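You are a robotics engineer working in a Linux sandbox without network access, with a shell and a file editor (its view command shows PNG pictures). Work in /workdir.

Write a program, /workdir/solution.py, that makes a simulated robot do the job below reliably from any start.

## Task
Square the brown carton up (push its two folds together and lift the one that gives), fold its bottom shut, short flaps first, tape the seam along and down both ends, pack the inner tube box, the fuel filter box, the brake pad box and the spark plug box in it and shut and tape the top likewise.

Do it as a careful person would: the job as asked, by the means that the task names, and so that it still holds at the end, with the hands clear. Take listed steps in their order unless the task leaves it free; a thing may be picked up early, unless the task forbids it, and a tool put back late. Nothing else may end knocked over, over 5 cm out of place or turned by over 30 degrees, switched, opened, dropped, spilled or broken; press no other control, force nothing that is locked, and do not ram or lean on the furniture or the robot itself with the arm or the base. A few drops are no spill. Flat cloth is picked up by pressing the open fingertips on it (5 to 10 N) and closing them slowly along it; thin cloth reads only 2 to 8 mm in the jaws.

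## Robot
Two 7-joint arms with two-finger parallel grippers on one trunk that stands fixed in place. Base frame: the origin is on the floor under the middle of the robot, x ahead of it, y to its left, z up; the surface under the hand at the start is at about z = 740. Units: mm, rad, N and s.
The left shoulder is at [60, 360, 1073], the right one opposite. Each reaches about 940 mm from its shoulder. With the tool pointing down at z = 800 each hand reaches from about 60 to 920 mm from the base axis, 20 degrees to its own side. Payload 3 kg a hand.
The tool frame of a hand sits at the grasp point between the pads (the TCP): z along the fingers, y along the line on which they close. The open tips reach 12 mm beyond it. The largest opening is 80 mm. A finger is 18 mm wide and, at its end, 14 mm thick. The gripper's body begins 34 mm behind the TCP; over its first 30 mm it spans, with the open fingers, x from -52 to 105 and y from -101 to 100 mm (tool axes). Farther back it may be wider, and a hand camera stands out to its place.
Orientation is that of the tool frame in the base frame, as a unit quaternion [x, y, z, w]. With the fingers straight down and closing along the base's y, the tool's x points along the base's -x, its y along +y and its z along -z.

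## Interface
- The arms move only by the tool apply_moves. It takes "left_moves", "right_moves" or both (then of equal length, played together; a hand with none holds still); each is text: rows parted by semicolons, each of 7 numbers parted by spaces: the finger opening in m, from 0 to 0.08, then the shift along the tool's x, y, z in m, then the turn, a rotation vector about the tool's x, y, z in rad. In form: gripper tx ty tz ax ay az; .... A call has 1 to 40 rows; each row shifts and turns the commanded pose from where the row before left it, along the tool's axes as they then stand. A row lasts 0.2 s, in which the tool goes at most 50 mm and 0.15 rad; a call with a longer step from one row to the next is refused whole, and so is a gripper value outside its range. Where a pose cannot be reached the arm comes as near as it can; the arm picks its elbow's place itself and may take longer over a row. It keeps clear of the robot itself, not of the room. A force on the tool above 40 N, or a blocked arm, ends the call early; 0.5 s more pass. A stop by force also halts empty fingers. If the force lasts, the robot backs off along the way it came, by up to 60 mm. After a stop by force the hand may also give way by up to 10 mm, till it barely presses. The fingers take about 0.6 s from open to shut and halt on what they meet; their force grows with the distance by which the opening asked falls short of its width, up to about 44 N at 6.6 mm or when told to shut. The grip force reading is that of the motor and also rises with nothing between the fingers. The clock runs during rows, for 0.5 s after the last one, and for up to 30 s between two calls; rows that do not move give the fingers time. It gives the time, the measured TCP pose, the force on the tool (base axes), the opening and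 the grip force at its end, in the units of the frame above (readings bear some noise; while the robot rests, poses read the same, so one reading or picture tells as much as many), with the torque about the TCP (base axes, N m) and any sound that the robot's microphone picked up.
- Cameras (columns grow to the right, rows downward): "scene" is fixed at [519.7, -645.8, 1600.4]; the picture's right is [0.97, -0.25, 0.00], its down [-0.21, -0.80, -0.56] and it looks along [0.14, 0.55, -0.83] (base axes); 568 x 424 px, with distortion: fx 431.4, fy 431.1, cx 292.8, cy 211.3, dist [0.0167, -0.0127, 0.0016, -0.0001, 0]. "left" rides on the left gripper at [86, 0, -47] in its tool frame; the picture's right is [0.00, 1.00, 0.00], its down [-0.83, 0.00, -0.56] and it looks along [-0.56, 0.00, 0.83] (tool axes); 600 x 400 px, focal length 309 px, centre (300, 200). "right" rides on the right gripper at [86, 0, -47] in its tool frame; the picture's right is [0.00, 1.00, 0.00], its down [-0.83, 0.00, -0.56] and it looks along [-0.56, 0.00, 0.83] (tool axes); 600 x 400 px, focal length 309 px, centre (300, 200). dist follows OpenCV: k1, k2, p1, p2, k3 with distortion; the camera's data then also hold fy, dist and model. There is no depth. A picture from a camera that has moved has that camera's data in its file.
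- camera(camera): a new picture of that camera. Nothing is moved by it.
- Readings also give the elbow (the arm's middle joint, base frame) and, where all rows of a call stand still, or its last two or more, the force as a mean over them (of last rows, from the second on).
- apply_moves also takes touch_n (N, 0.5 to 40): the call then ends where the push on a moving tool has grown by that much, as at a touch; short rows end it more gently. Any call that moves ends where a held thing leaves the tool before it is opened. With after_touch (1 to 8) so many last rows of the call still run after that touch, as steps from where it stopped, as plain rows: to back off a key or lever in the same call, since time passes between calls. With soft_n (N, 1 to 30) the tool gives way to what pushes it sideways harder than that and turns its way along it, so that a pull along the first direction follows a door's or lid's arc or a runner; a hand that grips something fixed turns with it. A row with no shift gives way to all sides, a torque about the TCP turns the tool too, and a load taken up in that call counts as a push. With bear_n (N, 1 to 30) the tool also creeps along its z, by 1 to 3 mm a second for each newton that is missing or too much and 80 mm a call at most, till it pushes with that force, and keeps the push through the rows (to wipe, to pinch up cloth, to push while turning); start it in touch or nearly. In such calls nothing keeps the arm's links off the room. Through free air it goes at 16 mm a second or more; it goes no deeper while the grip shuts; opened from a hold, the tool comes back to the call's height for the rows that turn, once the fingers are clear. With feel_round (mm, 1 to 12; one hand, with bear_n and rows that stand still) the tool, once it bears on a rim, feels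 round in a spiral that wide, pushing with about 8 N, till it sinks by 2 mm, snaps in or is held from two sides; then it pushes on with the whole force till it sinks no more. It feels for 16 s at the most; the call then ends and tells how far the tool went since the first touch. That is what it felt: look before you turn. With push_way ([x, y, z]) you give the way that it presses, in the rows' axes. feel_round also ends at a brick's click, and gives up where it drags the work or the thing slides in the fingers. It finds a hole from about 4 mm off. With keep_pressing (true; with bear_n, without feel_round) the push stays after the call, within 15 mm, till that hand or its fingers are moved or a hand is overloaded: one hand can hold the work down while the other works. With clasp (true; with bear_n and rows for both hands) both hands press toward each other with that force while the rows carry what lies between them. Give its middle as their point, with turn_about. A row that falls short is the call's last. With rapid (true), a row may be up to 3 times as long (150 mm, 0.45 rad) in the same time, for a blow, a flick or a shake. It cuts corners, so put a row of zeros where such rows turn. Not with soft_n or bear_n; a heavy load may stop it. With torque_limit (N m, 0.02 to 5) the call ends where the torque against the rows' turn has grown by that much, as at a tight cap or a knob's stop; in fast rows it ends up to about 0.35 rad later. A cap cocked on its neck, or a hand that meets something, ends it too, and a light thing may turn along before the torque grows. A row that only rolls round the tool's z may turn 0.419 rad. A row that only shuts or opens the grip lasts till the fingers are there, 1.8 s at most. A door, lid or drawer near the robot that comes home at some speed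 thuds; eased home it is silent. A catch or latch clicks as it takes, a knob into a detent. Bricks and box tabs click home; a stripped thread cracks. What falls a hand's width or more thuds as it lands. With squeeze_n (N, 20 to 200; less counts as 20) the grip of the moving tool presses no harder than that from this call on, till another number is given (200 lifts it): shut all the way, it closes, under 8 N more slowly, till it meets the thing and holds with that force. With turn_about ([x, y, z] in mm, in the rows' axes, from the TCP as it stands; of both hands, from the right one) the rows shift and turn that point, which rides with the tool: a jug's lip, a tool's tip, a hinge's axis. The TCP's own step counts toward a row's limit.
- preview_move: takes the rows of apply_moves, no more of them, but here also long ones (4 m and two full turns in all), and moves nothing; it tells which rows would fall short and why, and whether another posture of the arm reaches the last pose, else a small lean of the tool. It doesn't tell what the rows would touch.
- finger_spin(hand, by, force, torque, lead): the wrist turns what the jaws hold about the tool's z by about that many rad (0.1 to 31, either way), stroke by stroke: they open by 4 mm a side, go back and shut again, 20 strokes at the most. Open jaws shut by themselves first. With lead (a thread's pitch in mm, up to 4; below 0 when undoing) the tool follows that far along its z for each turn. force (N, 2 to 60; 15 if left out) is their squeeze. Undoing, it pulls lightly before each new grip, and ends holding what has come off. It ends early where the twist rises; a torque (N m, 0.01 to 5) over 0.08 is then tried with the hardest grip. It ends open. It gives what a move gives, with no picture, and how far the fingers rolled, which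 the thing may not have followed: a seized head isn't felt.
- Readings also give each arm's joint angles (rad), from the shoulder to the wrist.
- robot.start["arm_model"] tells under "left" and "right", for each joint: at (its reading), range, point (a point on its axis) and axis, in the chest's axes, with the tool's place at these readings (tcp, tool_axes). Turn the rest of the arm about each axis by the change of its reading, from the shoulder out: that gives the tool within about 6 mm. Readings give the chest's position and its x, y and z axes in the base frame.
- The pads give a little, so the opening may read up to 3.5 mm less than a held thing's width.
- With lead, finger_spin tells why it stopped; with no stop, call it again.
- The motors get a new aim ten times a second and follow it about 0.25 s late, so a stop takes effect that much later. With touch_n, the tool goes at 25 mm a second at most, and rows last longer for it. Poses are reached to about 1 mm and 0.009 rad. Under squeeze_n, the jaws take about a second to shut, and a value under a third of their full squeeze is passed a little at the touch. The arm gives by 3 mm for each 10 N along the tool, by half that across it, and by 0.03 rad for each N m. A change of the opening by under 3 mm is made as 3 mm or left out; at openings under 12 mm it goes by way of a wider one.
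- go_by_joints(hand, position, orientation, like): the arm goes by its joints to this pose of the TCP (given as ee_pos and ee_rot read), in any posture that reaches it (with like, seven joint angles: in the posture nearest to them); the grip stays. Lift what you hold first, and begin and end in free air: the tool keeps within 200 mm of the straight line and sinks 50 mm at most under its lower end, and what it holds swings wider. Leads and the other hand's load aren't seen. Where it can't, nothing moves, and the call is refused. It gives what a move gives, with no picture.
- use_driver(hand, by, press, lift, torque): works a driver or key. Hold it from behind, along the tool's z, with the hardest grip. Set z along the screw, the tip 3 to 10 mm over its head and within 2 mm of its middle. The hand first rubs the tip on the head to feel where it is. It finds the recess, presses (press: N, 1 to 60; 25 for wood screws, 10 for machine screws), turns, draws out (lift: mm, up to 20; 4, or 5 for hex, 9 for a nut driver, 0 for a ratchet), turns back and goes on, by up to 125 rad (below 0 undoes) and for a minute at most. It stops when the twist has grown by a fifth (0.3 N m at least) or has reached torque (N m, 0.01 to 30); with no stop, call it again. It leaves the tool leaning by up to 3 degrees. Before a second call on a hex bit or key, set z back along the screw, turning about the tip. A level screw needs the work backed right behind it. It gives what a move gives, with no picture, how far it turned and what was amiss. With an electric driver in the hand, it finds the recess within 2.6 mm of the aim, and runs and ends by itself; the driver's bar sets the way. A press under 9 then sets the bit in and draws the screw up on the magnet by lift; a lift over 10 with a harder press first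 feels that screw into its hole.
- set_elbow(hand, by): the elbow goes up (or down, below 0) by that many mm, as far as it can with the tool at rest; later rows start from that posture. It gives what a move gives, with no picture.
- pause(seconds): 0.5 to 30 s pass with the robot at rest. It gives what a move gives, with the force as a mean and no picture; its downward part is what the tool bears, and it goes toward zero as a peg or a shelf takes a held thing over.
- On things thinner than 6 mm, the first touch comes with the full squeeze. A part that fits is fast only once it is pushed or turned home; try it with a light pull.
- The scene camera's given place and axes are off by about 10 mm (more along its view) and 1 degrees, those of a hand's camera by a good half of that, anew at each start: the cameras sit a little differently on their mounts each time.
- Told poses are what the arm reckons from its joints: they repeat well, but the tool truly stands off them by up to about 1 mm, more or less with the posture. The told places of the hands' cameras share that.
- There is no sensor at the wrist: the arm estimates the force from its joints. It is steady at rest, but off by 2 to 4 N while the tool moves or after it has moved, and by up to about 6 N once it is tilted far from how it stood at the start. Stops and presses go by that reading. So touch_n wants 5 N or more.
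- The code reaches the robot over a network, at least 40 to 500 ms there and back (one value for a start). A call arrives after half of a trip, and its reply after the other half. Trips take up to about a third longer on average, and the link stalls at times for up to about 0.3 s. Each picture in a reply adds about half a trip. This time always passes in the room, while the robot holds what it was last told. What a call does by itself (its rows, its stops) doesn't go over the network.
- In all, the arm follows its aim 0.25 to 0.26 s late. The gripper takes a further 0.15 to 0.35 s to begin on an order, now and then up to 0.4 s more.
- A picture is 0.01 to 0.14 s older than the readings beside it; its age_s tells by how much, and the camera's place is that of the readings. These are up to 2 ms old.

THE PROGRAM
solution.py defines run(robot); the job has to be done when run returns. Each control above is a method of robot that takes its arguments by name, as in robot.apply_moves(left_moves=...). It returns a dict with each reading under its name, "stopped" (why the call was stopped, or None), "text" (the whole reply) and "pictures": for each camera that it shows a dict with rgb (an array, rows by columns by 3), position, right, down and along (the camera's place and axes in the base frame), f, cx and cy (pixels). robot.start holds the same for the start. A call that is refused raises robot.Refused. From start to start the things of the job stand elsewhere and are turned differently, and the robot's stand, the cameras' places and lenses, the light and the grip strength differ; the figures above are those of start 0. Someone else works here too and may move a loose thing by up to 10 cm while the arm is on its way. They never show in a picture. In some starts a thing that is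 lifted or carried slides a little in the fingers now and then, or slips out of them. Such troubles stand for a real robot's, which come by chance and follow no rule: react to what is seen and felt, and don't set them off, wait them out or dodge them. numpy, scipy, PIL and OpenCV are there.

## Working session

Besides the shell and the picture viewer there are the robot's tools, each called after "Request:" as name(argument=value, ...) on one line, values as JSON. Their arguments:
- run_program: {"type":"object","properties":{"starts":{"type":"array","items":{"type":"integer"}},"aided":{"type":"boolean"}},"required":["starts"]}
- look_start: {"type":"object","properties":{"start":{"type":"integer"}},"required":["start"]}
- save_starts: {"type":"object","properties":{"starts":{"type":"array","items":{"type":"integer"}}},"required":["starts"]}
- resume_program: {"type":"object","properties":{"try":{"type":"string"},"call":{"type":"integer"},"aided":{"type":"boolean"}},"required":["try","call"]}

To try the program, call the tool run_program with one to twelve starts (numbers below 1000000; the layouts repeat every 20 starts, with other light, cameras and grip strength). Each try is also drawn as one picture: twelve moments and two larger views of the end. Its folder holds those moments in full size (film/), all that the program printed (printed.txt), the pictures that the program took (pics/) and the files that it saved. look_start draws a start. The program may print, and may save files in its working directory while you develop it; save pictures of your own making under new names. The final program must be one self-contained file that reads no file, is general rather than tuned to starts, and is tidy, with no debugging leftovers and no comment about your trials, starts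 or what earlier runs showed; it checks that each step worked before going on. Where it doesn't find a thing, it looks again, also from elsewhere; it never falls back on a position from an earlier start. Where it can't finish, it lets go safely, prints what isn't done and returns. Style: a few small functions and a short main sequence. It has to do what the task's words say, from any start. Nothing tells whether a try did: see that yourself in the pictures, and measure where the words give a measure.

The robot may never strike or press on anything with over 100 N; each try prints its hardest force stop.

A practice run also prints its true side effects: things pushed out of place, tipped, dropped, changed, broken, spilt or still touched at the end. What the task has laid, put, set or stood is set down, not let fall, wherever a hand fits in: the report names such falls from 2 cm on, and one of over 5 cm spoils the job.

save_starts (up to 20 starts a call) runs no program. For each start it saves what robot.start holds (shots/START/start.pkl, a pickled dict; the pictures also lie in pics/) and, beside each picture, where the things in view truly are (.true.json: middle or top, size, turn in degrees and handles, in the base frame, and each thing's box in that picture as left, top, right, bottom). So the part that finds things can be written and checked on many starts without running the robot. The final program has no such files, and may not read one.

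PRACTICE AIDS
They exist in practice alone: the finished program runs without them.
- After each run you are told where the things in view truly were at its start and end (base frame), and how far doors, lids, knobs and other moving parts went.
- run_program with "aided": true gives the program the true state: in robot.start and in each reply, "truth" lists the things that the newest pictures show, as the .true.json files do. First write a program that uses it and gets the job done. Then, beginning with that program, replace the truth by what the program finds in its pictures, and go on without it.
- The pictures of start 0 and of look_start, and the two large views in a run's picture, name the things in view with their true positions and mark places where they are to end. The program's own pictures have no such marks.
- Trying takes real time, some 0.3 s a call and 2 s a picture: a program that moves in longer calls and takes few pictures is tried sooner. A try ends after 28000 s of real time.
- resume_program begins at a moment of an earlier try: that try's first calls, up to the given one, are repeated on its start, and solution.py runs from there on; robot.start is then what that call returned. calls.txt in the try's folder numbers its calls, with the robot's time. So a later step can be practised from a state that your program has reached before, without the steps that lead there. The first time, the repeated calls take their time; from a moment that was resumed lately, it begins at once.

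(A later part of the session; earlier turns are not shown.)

Request:
run_program(starts=[308,309,303,311,316,302], aided=true)

```text
start 308: the program ran to its end; ended at 743 s after 311 calls; force stops 0; side effects: none; picture: runs/114_start308/film.png
truly, at the start (base frame, mm): brown carton middle [569.0, -190.0, 742.0], turned -59.0 degrees; inner tube box middle [816.0, 94.0, 762.0], turned 85.0 degrees; brown carton inside top [526.0, -215.0, 818.0], turned -59.0 degrees; fuel filter box middle [615.0, 119.0, 760.0], turned -64.0 degrees; brake pad box middle [497.0, 138.0, 751.0], turned 109.0 degrees; spark plug box middle [685.0, 23.0, 753.0], turned -12.0 degrees; brown carton left bottom flap middle [476.0, -210.0, 748.0], turned to 0.0 degrees (shut 90.0, open 0.0); brown carton front bottom flap middle [488.0, -238.0, 742.0], turned to 0.0 degrees (shut 90.0, open 0.0); brown carton back bottom flap middle [566.0, -367.0, 751.0], turned to 0.0 degrees (shut 90.0, open 0.0); brown carton left wall middle [553.0, -164.0, 748.0], turned to 2.0 degrees (shut 90.0, open 0.0); brown carton back wall middle [646.0, -318.0, 751.0], turned to 178.0 degrees (shut 90.0, open 0.0); brown carton left top flap middle [630.0, -117.0, 748.0], turned to 0.0 degrees (shut 90.0, open 0.0); brown carton front top flap middle [649.0, -141.0, 742.0], turned to 0.0 degrees (shut 90.0, open 0.0); brown carton back top flap middle [727.0, -269.0, 751.0], turned to 0.0 degrees (shut 90.0, open 0.0); blue tape gun middle [669.0, -520.0, 769.0], turned 22.0 degrees
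truly, at the end (base frame, mm): brown carton middle [498.0, -92.0, 871.0], turned -154.0 degrees; inner tube box middle [816.0, 94.0, 762.0], turned 85.0 degrees; brown carton inside top [532.0, -162.0, 921.0], turned -154.0 degrees; fuel filter box middle [615.0, 119.0, 760.0], turned -64.0 degrees; brake pad box middle [497.0, 138.0, 751.0], turned 109.0 degrees; spark plug box middle [685.0, 23.0, 753.0], turned -12.0 degrees; brown carton front bottom flap middle [514.0, -126.0, 935.0], turned to 77.5 degrees (shut 90.0, open 0.0); brown carton left bottom flap middle [590.0, -132.0, 924.0], turned to 89.4 degrees (shut 90.0, open 0.0); brown carton back bottom flap middle [543.0, -200.0, 935.0], turned to 77.6 degrees (shut 90.0, open 0.0); brown carton back wall middle [559.0, -234.0, 871.0], turned to 92.6 degrees (shut 90.0, open 0.0); brown carton left wall middle [625.0, -117.0, 871.0], turned to 87.4 degrees (shut 90.0, open 0.0); blue tape gun middle [679.0, -523.0, 769.0], turned 25.0 degrees; brown carton front top flap middle [499.0, -93.0, 778.0], turned to 1.5 degrees (shut 90.0, open 0.0); brown carton right wall middle [432.0, -209.0, 871.0], turned to 87.4 degrees (shut 90.0, open 0.0); brown carton left top flap middle [625.0, -117.0, 782.0], turned to 0.0 degrees (shut 90.0, open 0.0); brown carton back top flap middle [559.0, -234.0, 778.0], turned to -0.8 degrees (shut 90.0, open 0.0)
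truly, parts that move: brown carton left bottom flap turns from 90 (shut) to 0 (open) degrees: 0 at the start, 0 to 90 on the way, 89.4 at the end; brown carton front bottom flap turns from 90 (shut) to 0 (open) degrees: 0 at the start, -55.2 to 90.3 on the way, 77.5 at the end; brown carton back bottom flap turns from 90 (shut) to 0 (open) degrees: 0 at the start, -54.8 to 90.3 on the way, 77.6 at the end; brown carton left wall turns from 90 (shut) to 0 (open) degrees: 2 at the start, 2 to 126.1 on the way, 87.4 at the end; brown carton back wall turns from 90 (shut) to 0 (open) degrees: 178 at the start, 53.9 to 178 on the way, 92.6 at the end; brown carton left top flap turns from 90 (shut) to 0 (open) degrees: 0 at the start, 0 to 0 on the way, 0 at the end; brown carton front top flap turns from 90 (shut) to 0 (open) degrees: 0 at the start, 0 to 3.3 on the way, 1.5 at the end; brown carton back top flap turns from 90 (shut) to 0 (open) degrees: 0 at the start, -1.9 to 2.3 on the way, -0.8 at the end
Shutting the bottom: the tape has not been laid in one piece.
Shutting the bottom: the tape has not been laid in one piece.
Shutting the bottom: the tape has not been laid in one piece.
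Shutting the bottom: the tape has not been laid in one piece.
Shutting the bottom: the tape has not been laid in one piece.
Shutting the bottom: the tape has not been laid in one piece.
Stopped: the bottom is not taped. Not done: shutting and taping its bottom, turning it upright, packing the boxes, shutting and taping its top.
end t=743 bbf=78 fbf=78 lbf=89 lw=87

start 309: the program ran to its end; ended at 2408 s after 687 calls; force stops 1, the hardest at 40 N; side effects: none; picture: runs/114_start309/film.png
truly, at the start (base frame, mm): brown carton middle [643.0, -219.0, 742.0], turned -112.0 degrees; inner tube box middle [664.0, -17.0, 762.0], turned 33.0 degrees; brown carton inside top [597.0, -200.0, 818.0], turned -112.0 degrees; fuel filter box middle [734.0, 89.0, 760.0], turned 160.0 degrees; brake pad box middle [603.0, 100.0, 751.0], turned -180.0 degrees; spark plug box middle [540.0, -21.0, 753.0], turned -165.0 degrees; brown carton back wall middle [586.0, -357.0, 751.0], turned to 178.0 degrees (shut 90.0, open 0.0); brown carton back bottom flap middle [499.0, -322.0, 751.0], turned to 0.0 degrees (shut 90.0, open 0.0); brown carton right bottom flap middle [492.0, -351.0, 744.0], turned to -0.0 degrees (shut 90.0, open 0.0); brown carton back top flap middle [673.0, -393.0, 751.0], turned to 0.0 degrees (shut 90.0, open 0.0); brown carton front bottom flap middle [556.0, -183.0, 742.0], turned to 0.0 degrees (shut 90.0, open 0.0); brown carton left bottom flap middle [571.0, -157.0, 748.0], turned to 0.0 degrees (shut 90.0, open 0.0); brown carton left wall middle [654.0, -191.0, 748.0], turned to 2.0 degrees (shut 90.0, open 0.0); brown carton front top flap middle [730.0, -254.0, 742.0], turned to 0.0 degrees (shut 90.0, open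 0.0); blue tape gun middle [708.0, -596.0, 769.0], turned -13.0 degrees; brown carton left top flap middle [738.0, -225.0, 748.0], turned to 0.0 degrees (shut 90.0, open 0.0)
truly, at the end (base frame, mm): brown carton middle [526.0, -114.0, 871.0], turned -156.0 degrees; inner tube box middle [664.0, -17.0, 762.0], turned 33.0 degrees; fuel filter box middle [734.0, 89.0, 760.0], turned 160.0 degrees; brake pad box middle [574.0, 117.0, 751.0], turned -180.0 degrees; spark plug box middle [597.0, 34.0, 753.0], turned -165.0 degrees; brown carton front bottom flap middle [537.0, -138.0, 955.0], turned to 44.0 degrees (shut 90.0, open 0.0); brown carton left bottom flap middle [617.0, -157.0, 924.0], turned to 88.4 degrees (shut 90.0, open 0.0); brown carton left wall middle [652.0, -143.0, 871.0], turned to 87.7 degrees (shut 90.0, open 0.0); brown carton back wall middle [582.0, -257.0, 871.0], turned to 92.3 degrees (shut 90.0, open 0.0); blue tape gun middle [715.0, -429.0, 767.0], turned -26.0 degrees; brown carton front top flap middle [527.0, -115.0, 778.0], turned to 1.7 degrees (shut 90.0, open 0.0); brown carton left top flap middle [652.0, -143.0, 782.0], turned to 0.0 degrees (shut 90.0, open 0.0); brown carton right wall middle [456.0, -228.0, 871.0], turned to 87.7 degrees (shut 90.0, open 0.0); brown carton back top flap middle [582.0, -257.0, 778.0], turned to 0.3 degrees (shut 90.0, open 0.0)
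truly, parts that move: brown carton back wall turns from 90 (shut) to 0 (open) degrees: 178 at the start, 58 to 178 on the way, 92.3 at the end; brown carton back bottom flap turns from 90 (shut) to 0 (open) degrees: 0 at the start, -54.4 to 90.3 on the way, 44.7 at the end; brown carton right bottom flap turns from 90 (shut) to 0 (open) degrees: -0 at the start, -0 to 90 on the way, 88.5 at the end; brown carton back top flap turns from 90 (shut) to 0 (open) degrees: 0 at the start, 0 to 2.7 on the way, 0.3 at the end; brown carton front bottom flap turns from 90 (shut) to 0 (open) degrees: 0 at the start, -55.3 to 90.3 on the way, 44 at the end; brown carton left bottom flap turns from 90 (shut) to 0 (open) degrees: 0 at the start, 0 to 90 on the way, 88.4 at the end; brown carton left wall turns from 90 (shut) to 0 (open) degrees: 2 at the start, 2 to 122 on the way, 87.7 at the end; brown carton front top flap turns from 90 (shut) to 0 (open) degrees: 0 at the start, -0.3 to 2.7 on the way, 1.7 at the end
   #242 t=718 stopped in row 8 (right hand): the force on the tool passed its limit at 40 N (the readings are from after the stop); the commanded pose is now the measured
== shove tape gun True [17.1 12.6  0.1]
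== shove tape gun True [ -4.4 -12.3   0.1]
The tape gun: cannot pick the tape gun up.
The tape gun: cannot pick the tape gun up.
The tape gun: cannot pick the tape gun up.
The tape gun: cannot pick the tape gun up.
The tape gun: cannot pick the tape gun up.
The tape gun: cannot pick the tape gun up.
The tape gun: cannot pick the tape gun up.
Stopped: cannot put the tape gun back. Not done: shutting and taping its bottom, turning it upright, packing the boxes, shutting and taping its top.
end t=2407 bbf=45 fbf=44 ftf=2 lbf=88 lw=88

start 303: the program ran to its end; ended at 1063 s after 505 calls; force stops 0; side effects: fuel filter box was let fall 2 cm into its place; picture: runs/114_start303/film.png
truly, at the start (base frame, mm): brown carton middle [577.0, -318.0, 742.0], turned -90.0 degrees; inner tube box middle [779.0, -122.0, 762.0], turned -40.0 degrees; brown carton inside top [527.0, -318.0, 818.0], turned -90.0 degrees; fuel filter box middle [542.0, -20.0, 760.0], turned -177.0 degrees; brake pad box middle [654.0, -117.0, 751.0], turned 27.0 degrees; spark plug box middle [763.0, 21.0, 753.0], turned 177.0 degrees; brown carton back bottom flap middle [482.0, -468.0, 751.0], turned to 0.0 degrees (shut 90.0, open 0.0); brown carton back wall middle [575.0, -468.0, 751.0], turned to 178.0 degrees (shut 90.0, open 0.0); brown carton front bottom flap middle [483.0, -318.0, 742.0], turned to 0.0 degrees (shut 90.0, open 0.0); brown carton left bottom flap middle [487.0, -288.0, 748.0], turned to 0.0 degrees (shut 90.0, open 0.0); brown carton left wall middle [577.0, -288.0, 748.0], turned to 2.0 degrees (shut 90.0, open 0.0); brown carton back top flap middle [669.0, -469.0, 751.0], turned to 0.0 degrees (shut 90.0, open 0.0); brown carton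 front top flap middle [670.0, -319.0, 742.0], turned to 0.0 degrees (shut 90.0, open 0.0); brown carton left top flap middle [667.0, -289.0, 748.0], turned to 0.0 degrees (shut 90.0, open 0.0); blue tape gun middle [649.0, -647.0, 769.0], turned 0.0 degrees
truly, at the end (base frame, mm): brown carton middle [524.0, -136.0, 797.0], turned 27.0 degrees; brown carton back top flap middle [583.0, -236.0, 853.0], turned to 90.3 degrees (shut 90.0, open 0.0); brown carton front top flap middle [542.0, -170.0, 853.0], turned to 90.3 degrees (shut 90.0, open 0.0); brown carton back wall middle [600.0, -270.0, 797.0], turned to 92.6 degrees (shut 90.0, open 0.0); brown carton left top flap middle [500.0, -233.0, 849.0], turned to 90.0 degrees (shut 90.0, open 0.0); brown carton right top flap middle [624.0, -173.0, 849.0], turned to 90.0 degrees (shut 90.0, open 0.0); blue tape gun middle [654.0, -648.0, 769.0], turned -1.0 degrees; brown carton left wall middle [467.0, -252.0, 797.0], turned to 87.4 degrees (shut 90.0, open 0.0); brown carton right wall middle [657.0, -154.0, 797.0], turned to 87.4 degrees (shut 90.0, open 0.0); leaflet middle [1000.0, -359.0, 873.0], turned -94.0 degrees
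truly, parts that move: brown carton back bottom flap turns from 90 (shut) to 0 (open) degrees: 0 at the start, -55.3 to 90.3 on the way, 90 at the end; brown carton back wall turns from 90 (shut) to 0 (open) degrees: 178 at the start, 73.4 to 178 on the way, 92.6 at the end; brown carton front bottom flap turns from 90 (shut) to 0 (open) degrees: 0 at the start, -82.5 to 90.3 on the way, 90 at the end; brown carton left bottom flap turns from 90 (shut) to 0 (open) degrees: 0 at the start, 0 to 90 on the way, 89.7 at the end; brown carton left wall turns from 90 (shut) to 0 (open) degrees: 2 at the start, 2 to 106.6 on the way, 87.4 at the end; brown carton back top flap turns from 90 (shut) to 0 (open) degrees: 0 at the start, -85.4 to 90.3 on the way, 90.3 at the end; brown carton front top flap turns from 90 (shut) to 0 (open) degrees: 0 at the start, -87 to 90.3 on the way, 90.3 at the end; brown carton left top flap turns from 90 (shut) to 0 (open) degrees: 0 at the start, 0 to 90 on the way, 90 at the end
== shove tape gun True [  8. -31.  -0.]
== shove inner tube box True [19.  -1.9 -0.7]
== shove fuel filter box True [62.1 16.6  0. ]
== shove brake pad box True [-87.   26.5   0.3]
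== shove brake pad box True [136.3  34.9   0.2]
Shutting the bottom: the flaps are not shut.
Shutting the bottom: the flaps are not shut.
Shutting the bottom: the tape has not been laid in one piece.
   #367 t=809 the left forearm leant on something, up to 30 N
   #416 t=893 stopped in row 8 (left hand): the force on the tool changed by as much as was asked; the commanded pose now lies on the row's line, as far along as the tool
   #421 t=901 stopped in row 8 (left hand): the force on the tool changed by as much as was asked; the commanded pose now lies on the row's line, as far along as the tool
end t=1063 btf=90 ftf=90 ltf=90 lw=87 rtf=90

start 311: the program ran to its end; ended at 772 s after 396 calls; force stops 0; side effects: none; picture: runs/114_start311/film.png
truly, at the start (base frame, mm): brown carton middle [638.0, -264.0, 742.0], turned -91.0 degrees; inner tube box middle [611.0, -56.0, 762.0], turned -63.0 degrees; brown carton inside top [588.0, -263.0, 818.0], turned -91.0 degrees; fuel filter box middle [752.0, -12.0, 760.0], turned -83.0 degrees; spark plug box middle [504.0, -85.0, 753.0], turned -136.0 degrees; brown carton back bottom flap middle [542.0, -413.0, 751.0], turned to 0.0 degrees (shut 90.0, open 0.0); brown carton right bottom flap middle [546.0, -443.0, 744.0], turned to -0.0 degrees (shut 90.0, open 0.0); brown carton front bottom flap middle [544.0, -263.0, 742.0], turned to 0.0 degrees (shut 90.0, open 0.0); brown carton back wall middle [636.0, -414.0, 751.0], turned to 178.0 degrees (shut 90.0, open 0.0); brown carton left bottom flap middle [548.0, -233.0, 748.0], turned to 0.0 degrees (shut 90.0, open 0.0); brown carton right wall middle [636.0, -444.0, 744.0], turned to 2.0 degrees (shut 90.0, open 0.0); brown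 carton left wall middle [638.0, -234.0, 748.0], turned to 2.0 degrees (shut 90.0, open 0.0); blue tape gun middle [658.0, -611.0, 769.0], turned 22.0 degrees; brown carton back top flap middle [730.0, -415.0, 751.0], turned to 0.0 degrees (shut 90.0, open 0.0)
truly, at the end (base frame, mm): brown carton middle [503.0, -125.0, 797.0], turned 30.0 degrees; brown carton front top flap middle [522.0, -158.0, 853.0], turned to 90.3 degrees (shut 90.0, open 0.0); brown carton back top flap middle [566.0, -222.0, 853.0], turned to 90.3 degrees (shut 90.0, open 0.0); brown carton right top flap middle [604.0, -157.0, 849.0], turned to 90.0 degrees (shut 90.0, open 0.0); brown carton back wall middle [585.0, -255.0, 797.0], turned to 92.6 degrees (shut 90.0, open 0.0); blue tape gun middle [661.0, -612.0, 769.0], turned 20.0 degrees; brown carton left top flap middle [484.0, -223.0, 849.0], turned to 90.0 degrees (shut 90.0, open 0.0); brown carton right wall middle [637.0, -136.0, 797.0], turned to 87.4 degrees (shut 90.0, open 0.0); brown carton left wall middle [452.0, -244.0, 797.0], turned to 87.4 degrees (shut 90.0, open 0.0); leaflet middle [978.0, -231.0, 873.0], turned -91.0 degrees
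truly, parts that move: brown carton back bottom flap turns from 90 (shut) to 0 (open) degrees: 0 at the start, -54.8 to 90.3 on the way, 90 at the end; brown carton right bottom flap turns from 90 (shut) to 0 (open) degrees: -0 at the start, -0 to 90.1 on the way, 89.7 at the end; brown carton front bottom flap turns from 90 (shut) to 0 (open) degrees: 0 at the start, -55.6 to 90.3 on the way, 90 at the end; brown carton back wall turns from 90 (shut) to 0 (open) degrees: 178 at the start, 67.3 to 178 on the way, 92.6 at the end; brown carton left bottom flap turns from 90 (shut) to 0 (open) degrees: 0 at the start, 0 to 90 on the way, 89.7 at the end; brown carton right wall turns from 90 (shut) to 0 (open) degrees: 2 at the start, 2 to 112.6 on the way, 87.4 at the end; brown carton left wall turns from 90 (shut) to 0 (open) degrees: 2 at the start, 2 to 112.6 on the way, 87.4 at the end; brown carton back top flap turns from 90 (shut) to 0 (open) degrees: 0 at the start, -86.5 to 90.3 on the way, 90.3 at the end
   #13 t=24 stopped in row 8 (right hand): the force on the tool changed by as much as was asked; the commanded pose now lies on the row's line, as far along as the tool 
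== shove tape gun True [ 11.3 -33.9   0. ]
== shove brake pad box True [73.9 29.7  0.4]
== shove inner tube box True [57.  54.5  0.3]
== shove spark plug box True [-61.1 109.9  -0.6]
   #263 t=525 stopped in row 5 (left hand): the held thing left the tool; the commanded pose is now the measured one
The brake pad box: stopped in row 5 (left hand): the held thing left the tool; the commanded pose is now the measured one.
Trying again: the brake pad box is not in the carton.
end t=772 btf=90 ftf=90 ltf=90 lw=87 rtf=90

start 316: the program ran to its end; ended at 683 s after 354 calls; force stops 0; side effects: inner tube box was let fall 2 cm into its place; brake pad box was let fall 2 cm into its place; picture: runs/114_start316/film.png
truly, at the start (base frame, mm): brown carton middle [617.0, -190.0, 742.0], turned -85.0 degrees; inner tube box middle [651.0, 13.0, 762.0], turned -57.0 degrees; brown carton inside top [568.0, -194.0, 818.0], turned -85.0 degrees; fuel filter box middle [792.0, 56.0, 760.0], turned -23.0 degrees; brake pad box middle [494.0, 59.0, 751.0], turned 91.0 degrees; spark plug box middle [462.0, -93.0, 753.0], turned -87.0 degrees; brown carton back bottom flap middle [536.0, -347.0, 751.0], turned to 0.0 degrees (shut 90.0, open 0.0); brown carton right bottom flap middle [543.0, -377.0, 744.0], turned to -0.0 degrees (shut 90.0, open 0.0); brown carton back wall middle [630.0, -340.0, 751.0], turned to 178.0 degrees (shut 90.0, open 0.0); brown carton right wall middle [632.0, -370.0, 744.0], turned to 2.0 degrees (shut 90.0, open 0.0); brown carton left bottom flap middle [525.0, -168.0, 748.0], turned to 0.0 degrees (shut 90.0, open 0.0); brown carton back top flap middle [723.0, -332.0, 751.0], turned to 0.0 degrees (shut 90.0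, open 0.0); brown carton right top flap middle [722.0, -362.0, 744.0], turned to -0.0 degrees (shut 90.0, open 0.0); brown carton left wall middle [615.0, -160.0, 748.0], turned to 2.0 degrees (shut 90.0, open 0.0); brown carton front bottom flap middle [524.0, -198.0, 742.0], turned to 0.0 degrees (shut 90.0, open 0.0); blue tape gun middle [661.0, -597.0, 769.0], turned 5.0 degrees
truly, at the end (base frame, mm): brown carton middle [508.0, -127.0, 797.0], turned 28.0 degrees; brown carton front top flap middle [526.0, -160.0, 853.0], turned to 90.3 degrees (shut 90.0, open 0.0); brown carton back top flap middle [568.0, -226.0, 853.0], turned to 90.3 degrees (shut 90.0, open 0.0); brown carton back wall middle [586.0, -259.0, 797.0], turned to 92.5 degrees (shut 90.0, open 0.0); brown carton right top flap middle [608.0, -162.0, 849.0], turned to 90.0 degrees (shut 90.0, open 0.0); blue tape gun middle [663.0, -597.0, 769.0], turned 5.0 degrees; brown carton left top flap middle [485.0, -224.0, 849.0], turned to 90.0 degrees (shut 90.0, open 0.0); brown carton right wall middle [641.0, -143.0, 797.0], turned to 87.5 degrees (shut 90.0, open 0.0); brown carton left wall middle [452.0, -243.0, 797.0], turned to 87.5 degrees (shut 90.0, open 0.0); leaflet middle [958.0, -230.0, 873.0], turned -92.0 degrees
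truly, parts that move: brown carton back bottom flap turns from 90 (shut) to 0 (open) degrees: 0 at the start, -54.6 to 90.3 on the way, 90 at the end; brown carton right bottom flap turns from 90 (shut) to 0 (open) degrees: -0 at the start, -0 to 90.2 on the way, 89.7 at the end; brown carton back wall turns from 90 (shut) to 0 (open) degrees: 178 at the start, 57.8 to 178 on the way, 92.5 at the end; brown carton right wall turns from 90 (shut) to 0 (open) degrees: 2 at the start, 2 to 122.2 on the way, 87.5 at the end; brown carton left bottom flap turns from 90 (shut) to 0 (open) degrees: 0 at the start, 0 to 90 on the way, 89.7 at the end; brown carton back top flap turns from 90 (shut) to 0 (open) degrees: 0 at the start, -84.2 to 90.3 on the way, 90.3 at the end; brown carton right top flap turns from 90 (shut) to 0 (open) degrees: -0 at the start, -0 to 90 on the way, 90 at the end; brown carton left wall turns from 90 (shut) to 0 (open) degrees: 2 at the start, 2 to 122.2 on the way, 87.5 at the end
== shove inner tube box True [10.  13.5  0.2]
== shove spark plug box False [0. 0. 0.]
== shove spark plug box True [ 0.3 18.   0.1]
== shove spark plug box True [-18.8  75.3  -0.5]
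Trying again: the brake pad box has not been gripped yet.
end t=683 btf=90 ftf=90 ltf=90 lw=88 rtf=90

start 302: the program ran to its end; ended at 863 s after 360 calls; force stops 0; side effects: none; picture: runs/114_start302/film.png
truly, at the start (base frame, mm): brown carton middle [527.0, -66.0, 742.0], turned -93.0 degrees; inner tube box middle [639.0, 152.0, 762.0], turned 21.0 degrees; brown carton inside top [478.0, -63.0, 818.0], turned -93.0 degrees; fuel filter box middle [365.0, 144.0, 760.0], turned 107.0 degrees; brake pad box middle [503.0, 235.0, 751.0], turned 24.0 degrees; spark plug box middle [467.0, 138.0, 753.0], turned -35.0 degrees; brown carton back top flap middle [612.0, -221.0, 751.0], turned to 0.0 degrees (shut 90.0, open 0.0); brown carton back wall middle [518.0, -216.0, 751.0], turned to 178.0 degrees (shut 90.0, open 0.0); brown carton front top flap middle [621.0, -72.0, 742.0], turned to 0.0 degrees (shut 90.0, open 0.0); brown carton back bottom flap middle [424.0, -210.0, 751.0], turned to 0.0 degrees (shut 90.0, open 0.0); brown carton left top flap middle [619.0, -41.0, 748.0], turned to 0.0 degrees (shut 90.0, open 0.0); brown carton left wall middle [529.0, -36.0, 748.0], turned to 2.0 degrees (shut 90.0, open 0.0); brown carton front bottom flap middle [433.0, -60.0, 742.0], turned to 0.0 degrees (shut 90.0, open 0.0); brown carton left bottom flap middle [439.0, -30.0, 748.0], turned to 0.0 degrees (shut 90.0, open 0.0); blue tape gun middle [554.0, -452.0, 769.0], turned 0.0 degrees; leaflet middle [869.0, -82.0, 873.0], turned -101.0 degrees
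truly, at the end (base frame, mm): brown carton middle [510.0, -128.0, 797.0], turned 26.0 degrees; blue tape gun middle [555.0, -451.0, 769.0], turned 0.0 degrees; brown carton front top flap middle [527.0, -162.0, 853.0], turned to 90.3 degrees (shut 90.0, open 0.0); brown carton back top flap middle [567.0, -229.0, 853.0], turned to 90.3 degrees (shut 90.0, open 0.0); brown carton back wall middle [584.0, -263.0, 797.0], turned to 92.6 degrees (shut 90.0, open 0.0); brown carton right top flap middle [609.0, -167.0, 849.0], turned to 90.0 degrees (shut 90.0, open 0.0); brown carton left top flap middle [485.0, -225.0, 849.0], turned to 90.0 degrees (shut 90.0, open 0.0); brown carton right wall middle [643.0, -149.0, 797.0], turned to 87.4 degrees (shut 90.0, open 0.0); brown carton left wall middle [451.0, -243.0, 797.0], turned to 87.4 degrees (shut 90.0, open 0.0)
truly, parts that move: brown carton back top flap turns from 90 (shut) to 0 (open) degrees: 0 at the start, -83.9 to 90.3 on the way, 90.3 at the end; brown carton back wall turns from 90 (shut) to 0 (open) degrees: 178 at the start, 74.6 to 178 on the way, 92.6 at the end; brown carton front top flap turns from 90 (shut) to 0 (open) degrees: 0 at the start, -86.8 to 90.3 on the way, 90.3 at the end; brown carton back bottom flap turns from 90 (shut) to 0 (open) degrees: 0 at the start, -55.4 to 90.3 on the way, 90 at the end; brown carton left top flap turns from 90 (shut) to 0 (open) degrees: 0 at the start, 0 to 90 on the way, 90 at the end; brown carton left wall turns from 90 (shut) to 0 (open) degrees: 2 at the start, 2 to 105.4 on the way, 87.4 at the end; brown carton front bottom flap turns from 90 (shut) to 0 (open) degrees: 0 at the start, -54.6 to 90.3 on the way, 90 at the end; brown carton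 left bottom flap turns from 90 (shut) to 0 (open) degrees: 0 at the start, 0 to 90 on the way, 89.7 at the end
   #13 t=28 stopped in row 8 (right hand): the force on the tool changed by as much as was asked; the commanded pose now lies on the row's line, as far along as the tool 
== shove tape gun True [  2.  -48.5  -0.3]
   #233 t=576 heard: thud / stopped in row 11 (left hand): the held thing left the tool; the commanded pose is now the measured one
The spark plug box: stopped in row 11 (left hand): the held thing left the tool; the commanded pose is now the measured one.
Trying again: the spark plug box is not in the carton.
end t=863 btf=90 ftf=90 ltf=90 lw=87 rtf=90
```

```bash
cd /workdir && sed -n '/hold_shut/,$p' runs/114_start308/log.txt | cut -c1-190 | head -48
```

```text
== hold_shut bottom done at call 94 t=215
  #96 t=221 see tape True 0.84 was [ 699.3 -497.9   22. ] is [ 699.1 -499.4   22.2] true [ 669. -520.   22.   29.    0.] 
== take_gun  done at call 100 t=230
   #102 t=237 heard: rip
  #102 [111 -30   6] tw 1.8 piv 0.1 c[ 4.3  1.7 -0.5] w22.6 [ 5.   0.2 -6.1] 90 90 0 [ 7.2 73.8]  rip 
   #104 t=245 heard: snap, rip, rip
  #104 [90.  9.  0.] tw -0.8 piv 0.3 c[ 5.8 -0.1 -0.4] w22.1 [ 2.7 -0.4  6.3] 90 90 0 [ 8.  73.2]  snap, rip, rip 
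Shutting the bottom: the tape has not been laid in one piece.
   #106 t=247 heard: snap
  #113 t=261 see tape True 0.84 was [ 699.1 -499.4   22.2] is [ 702.7 -497.8   22.9] true [ 672. -519.   23.   29.    0.] 
== bring_gun_home False done at call 113 t=261
  #117 t=268 see carton True 0.68 was [ 547.4 -198.6   31.5] is [ 544.5 -193.9   33.     4.1   59.7   38.7   63. ] true [ 545. -195. -152.] bbf=78 fbf=77 ftf=2 lbf=89 lw=87
  #117 t=268 see carton True 0.64 was [ 547.4 -198.6   31.5] is [ 544.5 -193.9   33.     4.1    2.5  -50.6  -52. ] true None 
  #117 t=268 see carton True 0.69 was [ 547.4 -198.6   31.5] is [ 545.2 -194.8   31.6    3.2   57.8  -51.3  -54.6] true None 
  #117 t=268 see carton True 0.64 was [ 547.4 -198.6   31.5] is [ 544.5 -193.8   33.1    4.2   55.9  -50.9   50.4] true None 
  #117 t=268 see carton True 0.68 was [ 547.4 -198.6   31.5] is [ 544.5 -193.9   33.     4.1   59.7   38.7   63. ] true None 
  #117 t=268 see carton True 0.92 was [ 547.4 -198.6   31.5] is [ 546.3 -195.3   29.3    1.7   87.    79.8   80.3] true None 
== fold_long_flaps bottom done at call 125 t=295
  #131 t=308 see carton True 0.93 was [ 546.3 -195.3   29.3] is [ 541.9 -193.6   31.6] true [ 545. -195. -152.] bbf=88 fbf=89 ftf=2 lbf=90 lw=87 rbf=90
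== hold_shut bottom done at call 131 t=308
  #133 t=313 see tape True 0.84 was [ 702.7 -497.8   22.9] is [ 702.7 -498.    22.9] true [ 672. -519.   23.   29.    0.] 
== take_gun  done at call 137 t=321
   #139 t=329 heard: rip
  #139 [111 -30   6] tw 2.7 piv -0.3 c[ 2.8  2.5 -0.1] w22.9 [ 3.2 -0.3 -6.1] 89 90 1 [10.  73.2]  rip 
   #141 t=337 heard: snap, rip
  #141 [89.  9.  0.] tw -0.5 piv -0.3 c[4.6 0.1 0.2] w22.1 [2.7 0.8 5. ] 90 90 2 [10.  73.2]  snap, rip 
Shutting the bottom: the tape has not been laid in one piece.
   #143 t=339 heard: snap
  #150 t=353 see tape True 0.85 was [ 702.7 -498.    22.9] is [ 704.6 -498.3   23.5] true [ 675. -520.   23.   29.    0.] 
== bring_gun_home False done at call 150 t=353
  #154 t=361 see carton True 0.71 was [ 541.9 -193.6   31.6] is [ 542.7 -188.6   28.5    1.6   56.5   63.    63. ] true [ 541. -188. -152.] bbf=78 fbf=77 lbf=89 lw=87
  #154 t=361 see carton True 0.79 was [ 541.9 -193.6   31.6] is [ 542.4 -188.5   28.2    1.3    6.1  -41.4  -34. ] true None 
  #154 t=361 see carton True 0.72 was [ 541.9 -193.6   31.6] is [ 542.4 -188.4   28.2    1.4   72.4  -39.3  -48.7] true None 
  #154 t=361 see carton True 0.67 was [ 541.9 -193.6   31.6] is [ 542.5 -188.5   28.3    1.5   56.6  -42.7   63. ] true None 
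  #154 t=361 see carton True 0.71 was [ 541.9 -193.6   31.6] is [ 542.7 -188.6   28.5    1.6   56.5   63.    63. ] true None 
  #154 t=361 see carton True 0.91 was [ 541.9 -193.6   31.6] is [ 542.8 -187.8   28.     1.8   87.    79.7   86.3] true None 
== fold_long_flaps bottom done at call 162 t=386
  #168 t=400 see carton True 0.93 was [ 542.8 -187.8   28. ] is [ 538.6 -186.5   30.5] true [ 542.  -188.5 -152. ] bbf=87 fbf=89 lbf=90 lw=87
== hold_shut bottom done at call 168 t=400
  #170 t=405 see tape True 0.84 was [ 704.6 -498.3   23.5] is [ 704.4 -498.4   23.6] true [ 675. -520.   23.   29.    0.] 
== take_gun  done at call 174 t=414
   #179 t=425 heard: rip
  #179 [111 -30   6] tw 3.1 piv -0.3 c[ 3.7  2.8 -0. ] w23.1 [ 3.4  0.3 -6. ] 87 89 1 [ 8.7 73.2]  rip 
   #181 t=433 heard: snap, rip
  #181 [86.  9.  0.] tw -0.8 piv -0.6 c[ 5.5 -0.3  0.7] w22.1 [ 4.1  0.  12.9] 90 90 1 [ 9.3 74.1]  snap, rip 
Shutting the bottom: the tape has not been laid in one piece.
   #183 t=435 heard: snap
  #190 t=448 see tape True 0.84 was [ 704.4 -498.4   23.6] is [ 706.4 -497.1   24.2] true [ 677. -519.   24.   29.    0.] 
```

```bash
cd /workdir && sed -n '/hold_shut/,$p' runs/114_start309/log.txt | cut -c1-170 | head -50
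```

```text
== hold_shut bottom done at call 103 t=231
  #105 t=237 see tape True 0.88 was [ 744.2 -595.8  -12.7] is [ 742.9 -596.3  -12.6] true [ 708. -596.  -13.   29.    0.] 
== take_gun  done at call 109 t=245
   #110 t=247 heard: thud / stopped in row 7 (right hand): the held thing left the tool; the commanded pose is now the measured one
Shutting the bottom: stopped in row 7 (right hand): the held thing left the tool; the commanded pose is now the measured one.
  #127 t=296 see tape True 0.95 was [ 697.6 -768.6  -39.9] is [ 696.3 -768.   -40.3] true [ 673. -743.  -41.   46.   90.] 
  #147 t=362 see tape False 0.00 was [ 741.1 -571.4   -6.9] is [ 741.1 -571.4   -6.9] true [ 706. -545.   -9.   27.  174.] 
== turn_gun_over  done at call 154 t=388
  #156 t=400 see tape False 0.00 was [ 738.  -557.9   -9.5] is [ 738.  -557.9   -9.5] true [ 703. -531.  -11.   27.  174.] 
== turn_gun_over  done at call 163 t=424
  #165 t=436 see tape False 0.00 was [ 735.8 -545.7  -11.5] is [ 735.8 -545.7  -11.5] true [ 702. -519.  -13.   28.  174.] 
== turn_gun_over  done at call 172 t=460
  #174 t=472 see tape False 0.00 was [ 733.5 -534.1  -13.2] is [ 733.5 -534.1  -13.2] true [ 700. -506.  -14.   27.  175.] 
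== turn_gun_over  done at call 181 t=496
  #183 t=509 see tape False 0.00 was [ 731.7 -522.5  -14.3] is [ 731.7 -522.5  -14.3] true [ 699. -495.  -16.   27.  176.] 
== turn_gun_over  done at call 192 t=537
The tape gun: cannot pick the tape gun up.
  #207 t=593 see tape False 0.00 was [ 729.  -494.6  -19. ] is [ 729.  -494.6  -19. ] true [ 698. -464.  -20.   27.  176.] 
== turn_gun_over  done at call 216 t=620
  #222 t=637 see tape False 0.00 was [ 728.4 -480.7  -21. ] is [ 728.4 -480.7  -21. ] true [ 699. -448.  -22.   27.  176.] 
== turn_gun_over  done at call 229 t=662
  #231 t=674 see tape False 0.00 was [ 728.6 -468.3  -21.6] is [ 728.6 -468.3  -21.6] true [ 699. -435.  -24.   27.  176.] 
== turn_gun_over  done at call 238 t=698
  #240 t=713 see tape True 0.90 was [ 729.2 -455.7  -24.5] is [ 728.1 -445.8  -24.2] true [ 702. -420.  -26.   27.  175.] 
   #242 t=718 stopped in row 8 (right hand): the force on the tool passed its limit at 40 N (the readings are from after the stop); the commanded pose is now the measured
  #245 t=723 see tape True 0.90 was [ 748.1 -445.8  -24.2] is [ 746.3 -443.1  -24.4] true [ 719. -416.  -26.   27.  176.] 
== shove tape gun True [17.1 12.6  0.1]
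== turn_gun_over  done at call 245 t=723
  #247 t=727 see tape True 0.90 was [ 746.3 -443.1  -24.4] is [ 746.2 -443.2  -24.5] true [ 719. -416.  -26.   27.  176.] 
  #252 t=736 see tape True 0.91 was [ 741.  -462.5  -24.5] is [ 741.9 -455.4  -24.3] true [ 715. -429.  -26.   27.  176.] 
== shove tape gun True [ -4.4 -12.3   0.1]
== turn_gun_over  done at call 252 t=736
  #254 t=744 see tape False 0.00 was [ 741.9 -455.4  -24.3] is [ 741.9 -455.4  -24.3] true [ 715. -429.  -26.   27.  176.] 
== turn_gun_over  done at call 261 t=768
The tape gun: cannot pick the tape gun up.
  #276 t=827 see tape False 0.00 was [ 742.8 -454.7  -25.1] is [ 742.8 -454.7  -25.1] true [ 715. -429.  -26.   27.  176.] 
== turn_gun_over  done at call 283 t=851
  #285 t=863 see tape False 0.00 was [ 742.7 -454.8  -25.1] is [ 742.7 -454.8  -25.1] true [ 715. -429.  -26.   27.  176.] 
== turn_gun_over  done at call 292 t=888
  #294 t=901 see tape False 0.00 was [ 742.8 -454.8  -25.2] is [ 742.8 -454.8  -25.2] true [ 715. -429.  -26.   27.  176.] 
== turn_gun_over  done at call 301 t=926
  #303 t=939 see tape False 0.00 was [ 742.6 -454.7  -25.1] is [ 742.6 -454.7  -25.1] true [ 715. -429.  -26.   27.  176.] 
== turn_gun_over  done at call 310 t=964
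  #312 t=976 see tape False 0.00 was [ 742.6 -454.7  -25.2] is [ 742.6 -454.7  -25.2] true [ 715. -429.  -26.   27.  176.] 
== turn_gun_over  done at call 319 t=1001
  #321 t=1014 see tape False 0.00 was [ 742.5 -454.9  -25.2] is [ 742.5 -454.9  -25.2] true [ 715. -429.  -26.   27.  176.] 
== turn_gun_over  done at call 328 t=1039
The tape gun: cannot pick the tape gun up.
  #343 t=1100 see tape False 0.00 was [ 742.8 -454.6  -25.1] is [ 742.8 -454.6  -25.1] true [ 715. -429.  -26.   27.  176.] 
== turn_gun_over  done at call 352 t=1128
```

```bash
cd /workdir; grep -h -A1 -E "#[0-9]+ \[1(11|06|01) +-30" runs/11[04]_*/log.txt | grep -E "\[1[01]" | cut -c1-120
```

```text
  #116 [111 -30   6] tw 1.3 piv -0.9 c[2.9 1.7 1. ] w22.4 [ 6.3 -1.2 -4.8] 90 2 90 [ 3.3 74. ]  rip 
  #360 [111 -30   6] tw 0.6 piv 0.1 c[ 4.4  1.3 -0.3] w22.3 [ 7.  -0.4 -5.3] 90 90 [-2.3 75. ]  rip 
  #144 [111 -30   6] tw 0.5 piv 0.2 c[ 2.6  1.4 -0.7] w22.3 [ 3.9  0.3 -2. ] 90 2 90 0 [ 5.6 73.6]  rip 
  #107 [111 -30   6] tw -0.0 piv -0.4 c[ 1.6  0.6 -0.1] w22.1 [  4.4  -0.2 -12.3] 90 90 1 [ 4.  76.8]  rip 
  #296 [111 -30   6] tw 0.0 piv -0.4 c[ 1.7  0.9 -0.6] w22.1 [  6.   -0.7 -14.4] 90 90 [-6.1 75.9]  rip 
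  #92 [111 -30   6] tw 1.3 piv -0.5 c[0.1 1.4 1.2] w22.3 [ 4.   1.9 -5. ] 90 2 90 -0 [ 3.5 72.7]  rip 
  #347 [111 -30   6] tw 0.5 piv 0.1 c[1.1 1.1 0.5] w22.1 [ 2.7  2.3 -5. ] 90 90 [-4.9 72.8]  rip 
  #132 [111 -30   6] tw 0.2 piv -0.0 c[1.3 0.6 0.4] w22.1 [ 7.5  2.8 -5.9] 90 2 90 [ 3.2 76.1]  rip 
  #315 [111 -30   6] tw -0.6 piv 0.5 c[ 1.9  0.6 -1.1] w21.9 [ 5.1  3.7 -6.5] 90 90 [-6.1 76.6]  rip 
  #123 [111 -30   6] tw 0.7 piv -0.1 c[ 2.3  0.9 -0.8] w22.2 [ 6.6 -1.8 -2.1] 90 2 90 [ 1.4 74.1]  rip 
  #359 [111 -30   6] tw 0.5 piv -0.0 c[ 4.2  0.9 -0.2] w22.2 [ 6.3 -0.4 -3.3] 90 90 90 [-3.4 75. ]  rip 
  #96 [111 -30   6] tw -0.7 piv -0.0 c[ 2.1 -0.2  1. ] w22.1 [ 3.4 -2.2 -0.9] 90 90 0 [ 2.3 74.1]  rip 
  #321 [111 -30   6] tw 0.2 piv -0.4 c[ 2.7  1.2 -0.1] w22.1 [ 5.  -0.4 -2.4] 90 90 [-1.7 74.4]  rip 
  #214 [111 -30   6] tw -0.8 piv -3.7 c[5.9 0.  2.8] w22.0 [ 7.3 -5.1 -3.9] 90 90 1 [ 0.9 79.1]  rip 
  #254 [111 -30   6] tw -0.1 piv 0.0 c[3.3 0.6 0.5] w22.0 [ 8.7 -4.1 -4. ] 90 90 1 [ 0.2 78.5]  rip 
  #469 [111 -30   6] tw 1.4 piv -0.5 c[5.  1.3 0.8] w22.4 [10.1 -1.1 -4.3] 90 90 [-0.7 77.1]  rip 
  #102 [111 -30   6] tw 1.8 piv 0.1 c[ 4.3  1.7 -0.5] w22.6 [ 5.   0.2 -6.1] 90 90 0 [ 7.2 73.8]  rip 
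  #139 [111 -30   6] tw 2.7 piv -0.3 c[ 2.8  2.5 -0.1] w22.9 [ 3.2 -0.3 -6.1] 89 90 1 [10.  73.2]  rip 
  #179 [111 -30   6] tw 3.1 piv -0.3 c[ 3.7  2.8 -0. ] w23.1 [ 3.4  0.3 -6. ] 87 89 1 [ 8.7 73.2]  rip 
  #216 [111 -30   6] tw 2.0 piv -0.4 c[1.5 1.9 0.5] w22.9 [ 3.8 -0.4 -5.8] 89 90 1 [ 8.1 73.6]  rip 
  #255 [111 -30   6] tw 2.2 piv -0.7 c[1.8 1.8 1.6] w22.9 [ 2.3 -0.6 -7.8] 89 89 0 [ 9.9 72.9]  rip 
  #292 [111 -30   6] tw 2.8 piv -0.5 c[ 2.3  2.3 -0.2] w23.1 [ 3.  -1.4 -6.6] 89 90 1 [10.2 72.9]  rip 
  #132 [111 -30   6] tw 2.9 piv -0.5 c[0.4 2.8 0.5] w23.0 [ 4.3 -1.3 -6.3] 90 1 90 [ 8.5 72.8]  rip 
  #359 [111 -30   6] tw 0.9 piv -0.8 c[2.8 0.9 1.9] w22.3 [ 4.5 -2.7 -4.7] 90 90 [-4.7 73.8]  rip 
  #113 [111 -30   6] tw 0.2 piv -0.3 c[ 2.9  0.8 -0.2] w22.1 [ 5.4  2.9 -3.9] 90 1 90 [ 4.1 73.3]  rip 
  #318 [111 -30   6] tw 0.2 piv 0.2 c[ 4.2  0.8 -1.6] w22.1 [ 2.3  2.9 -2.6] 90 90 [-4.1 74.2]  rip 
```

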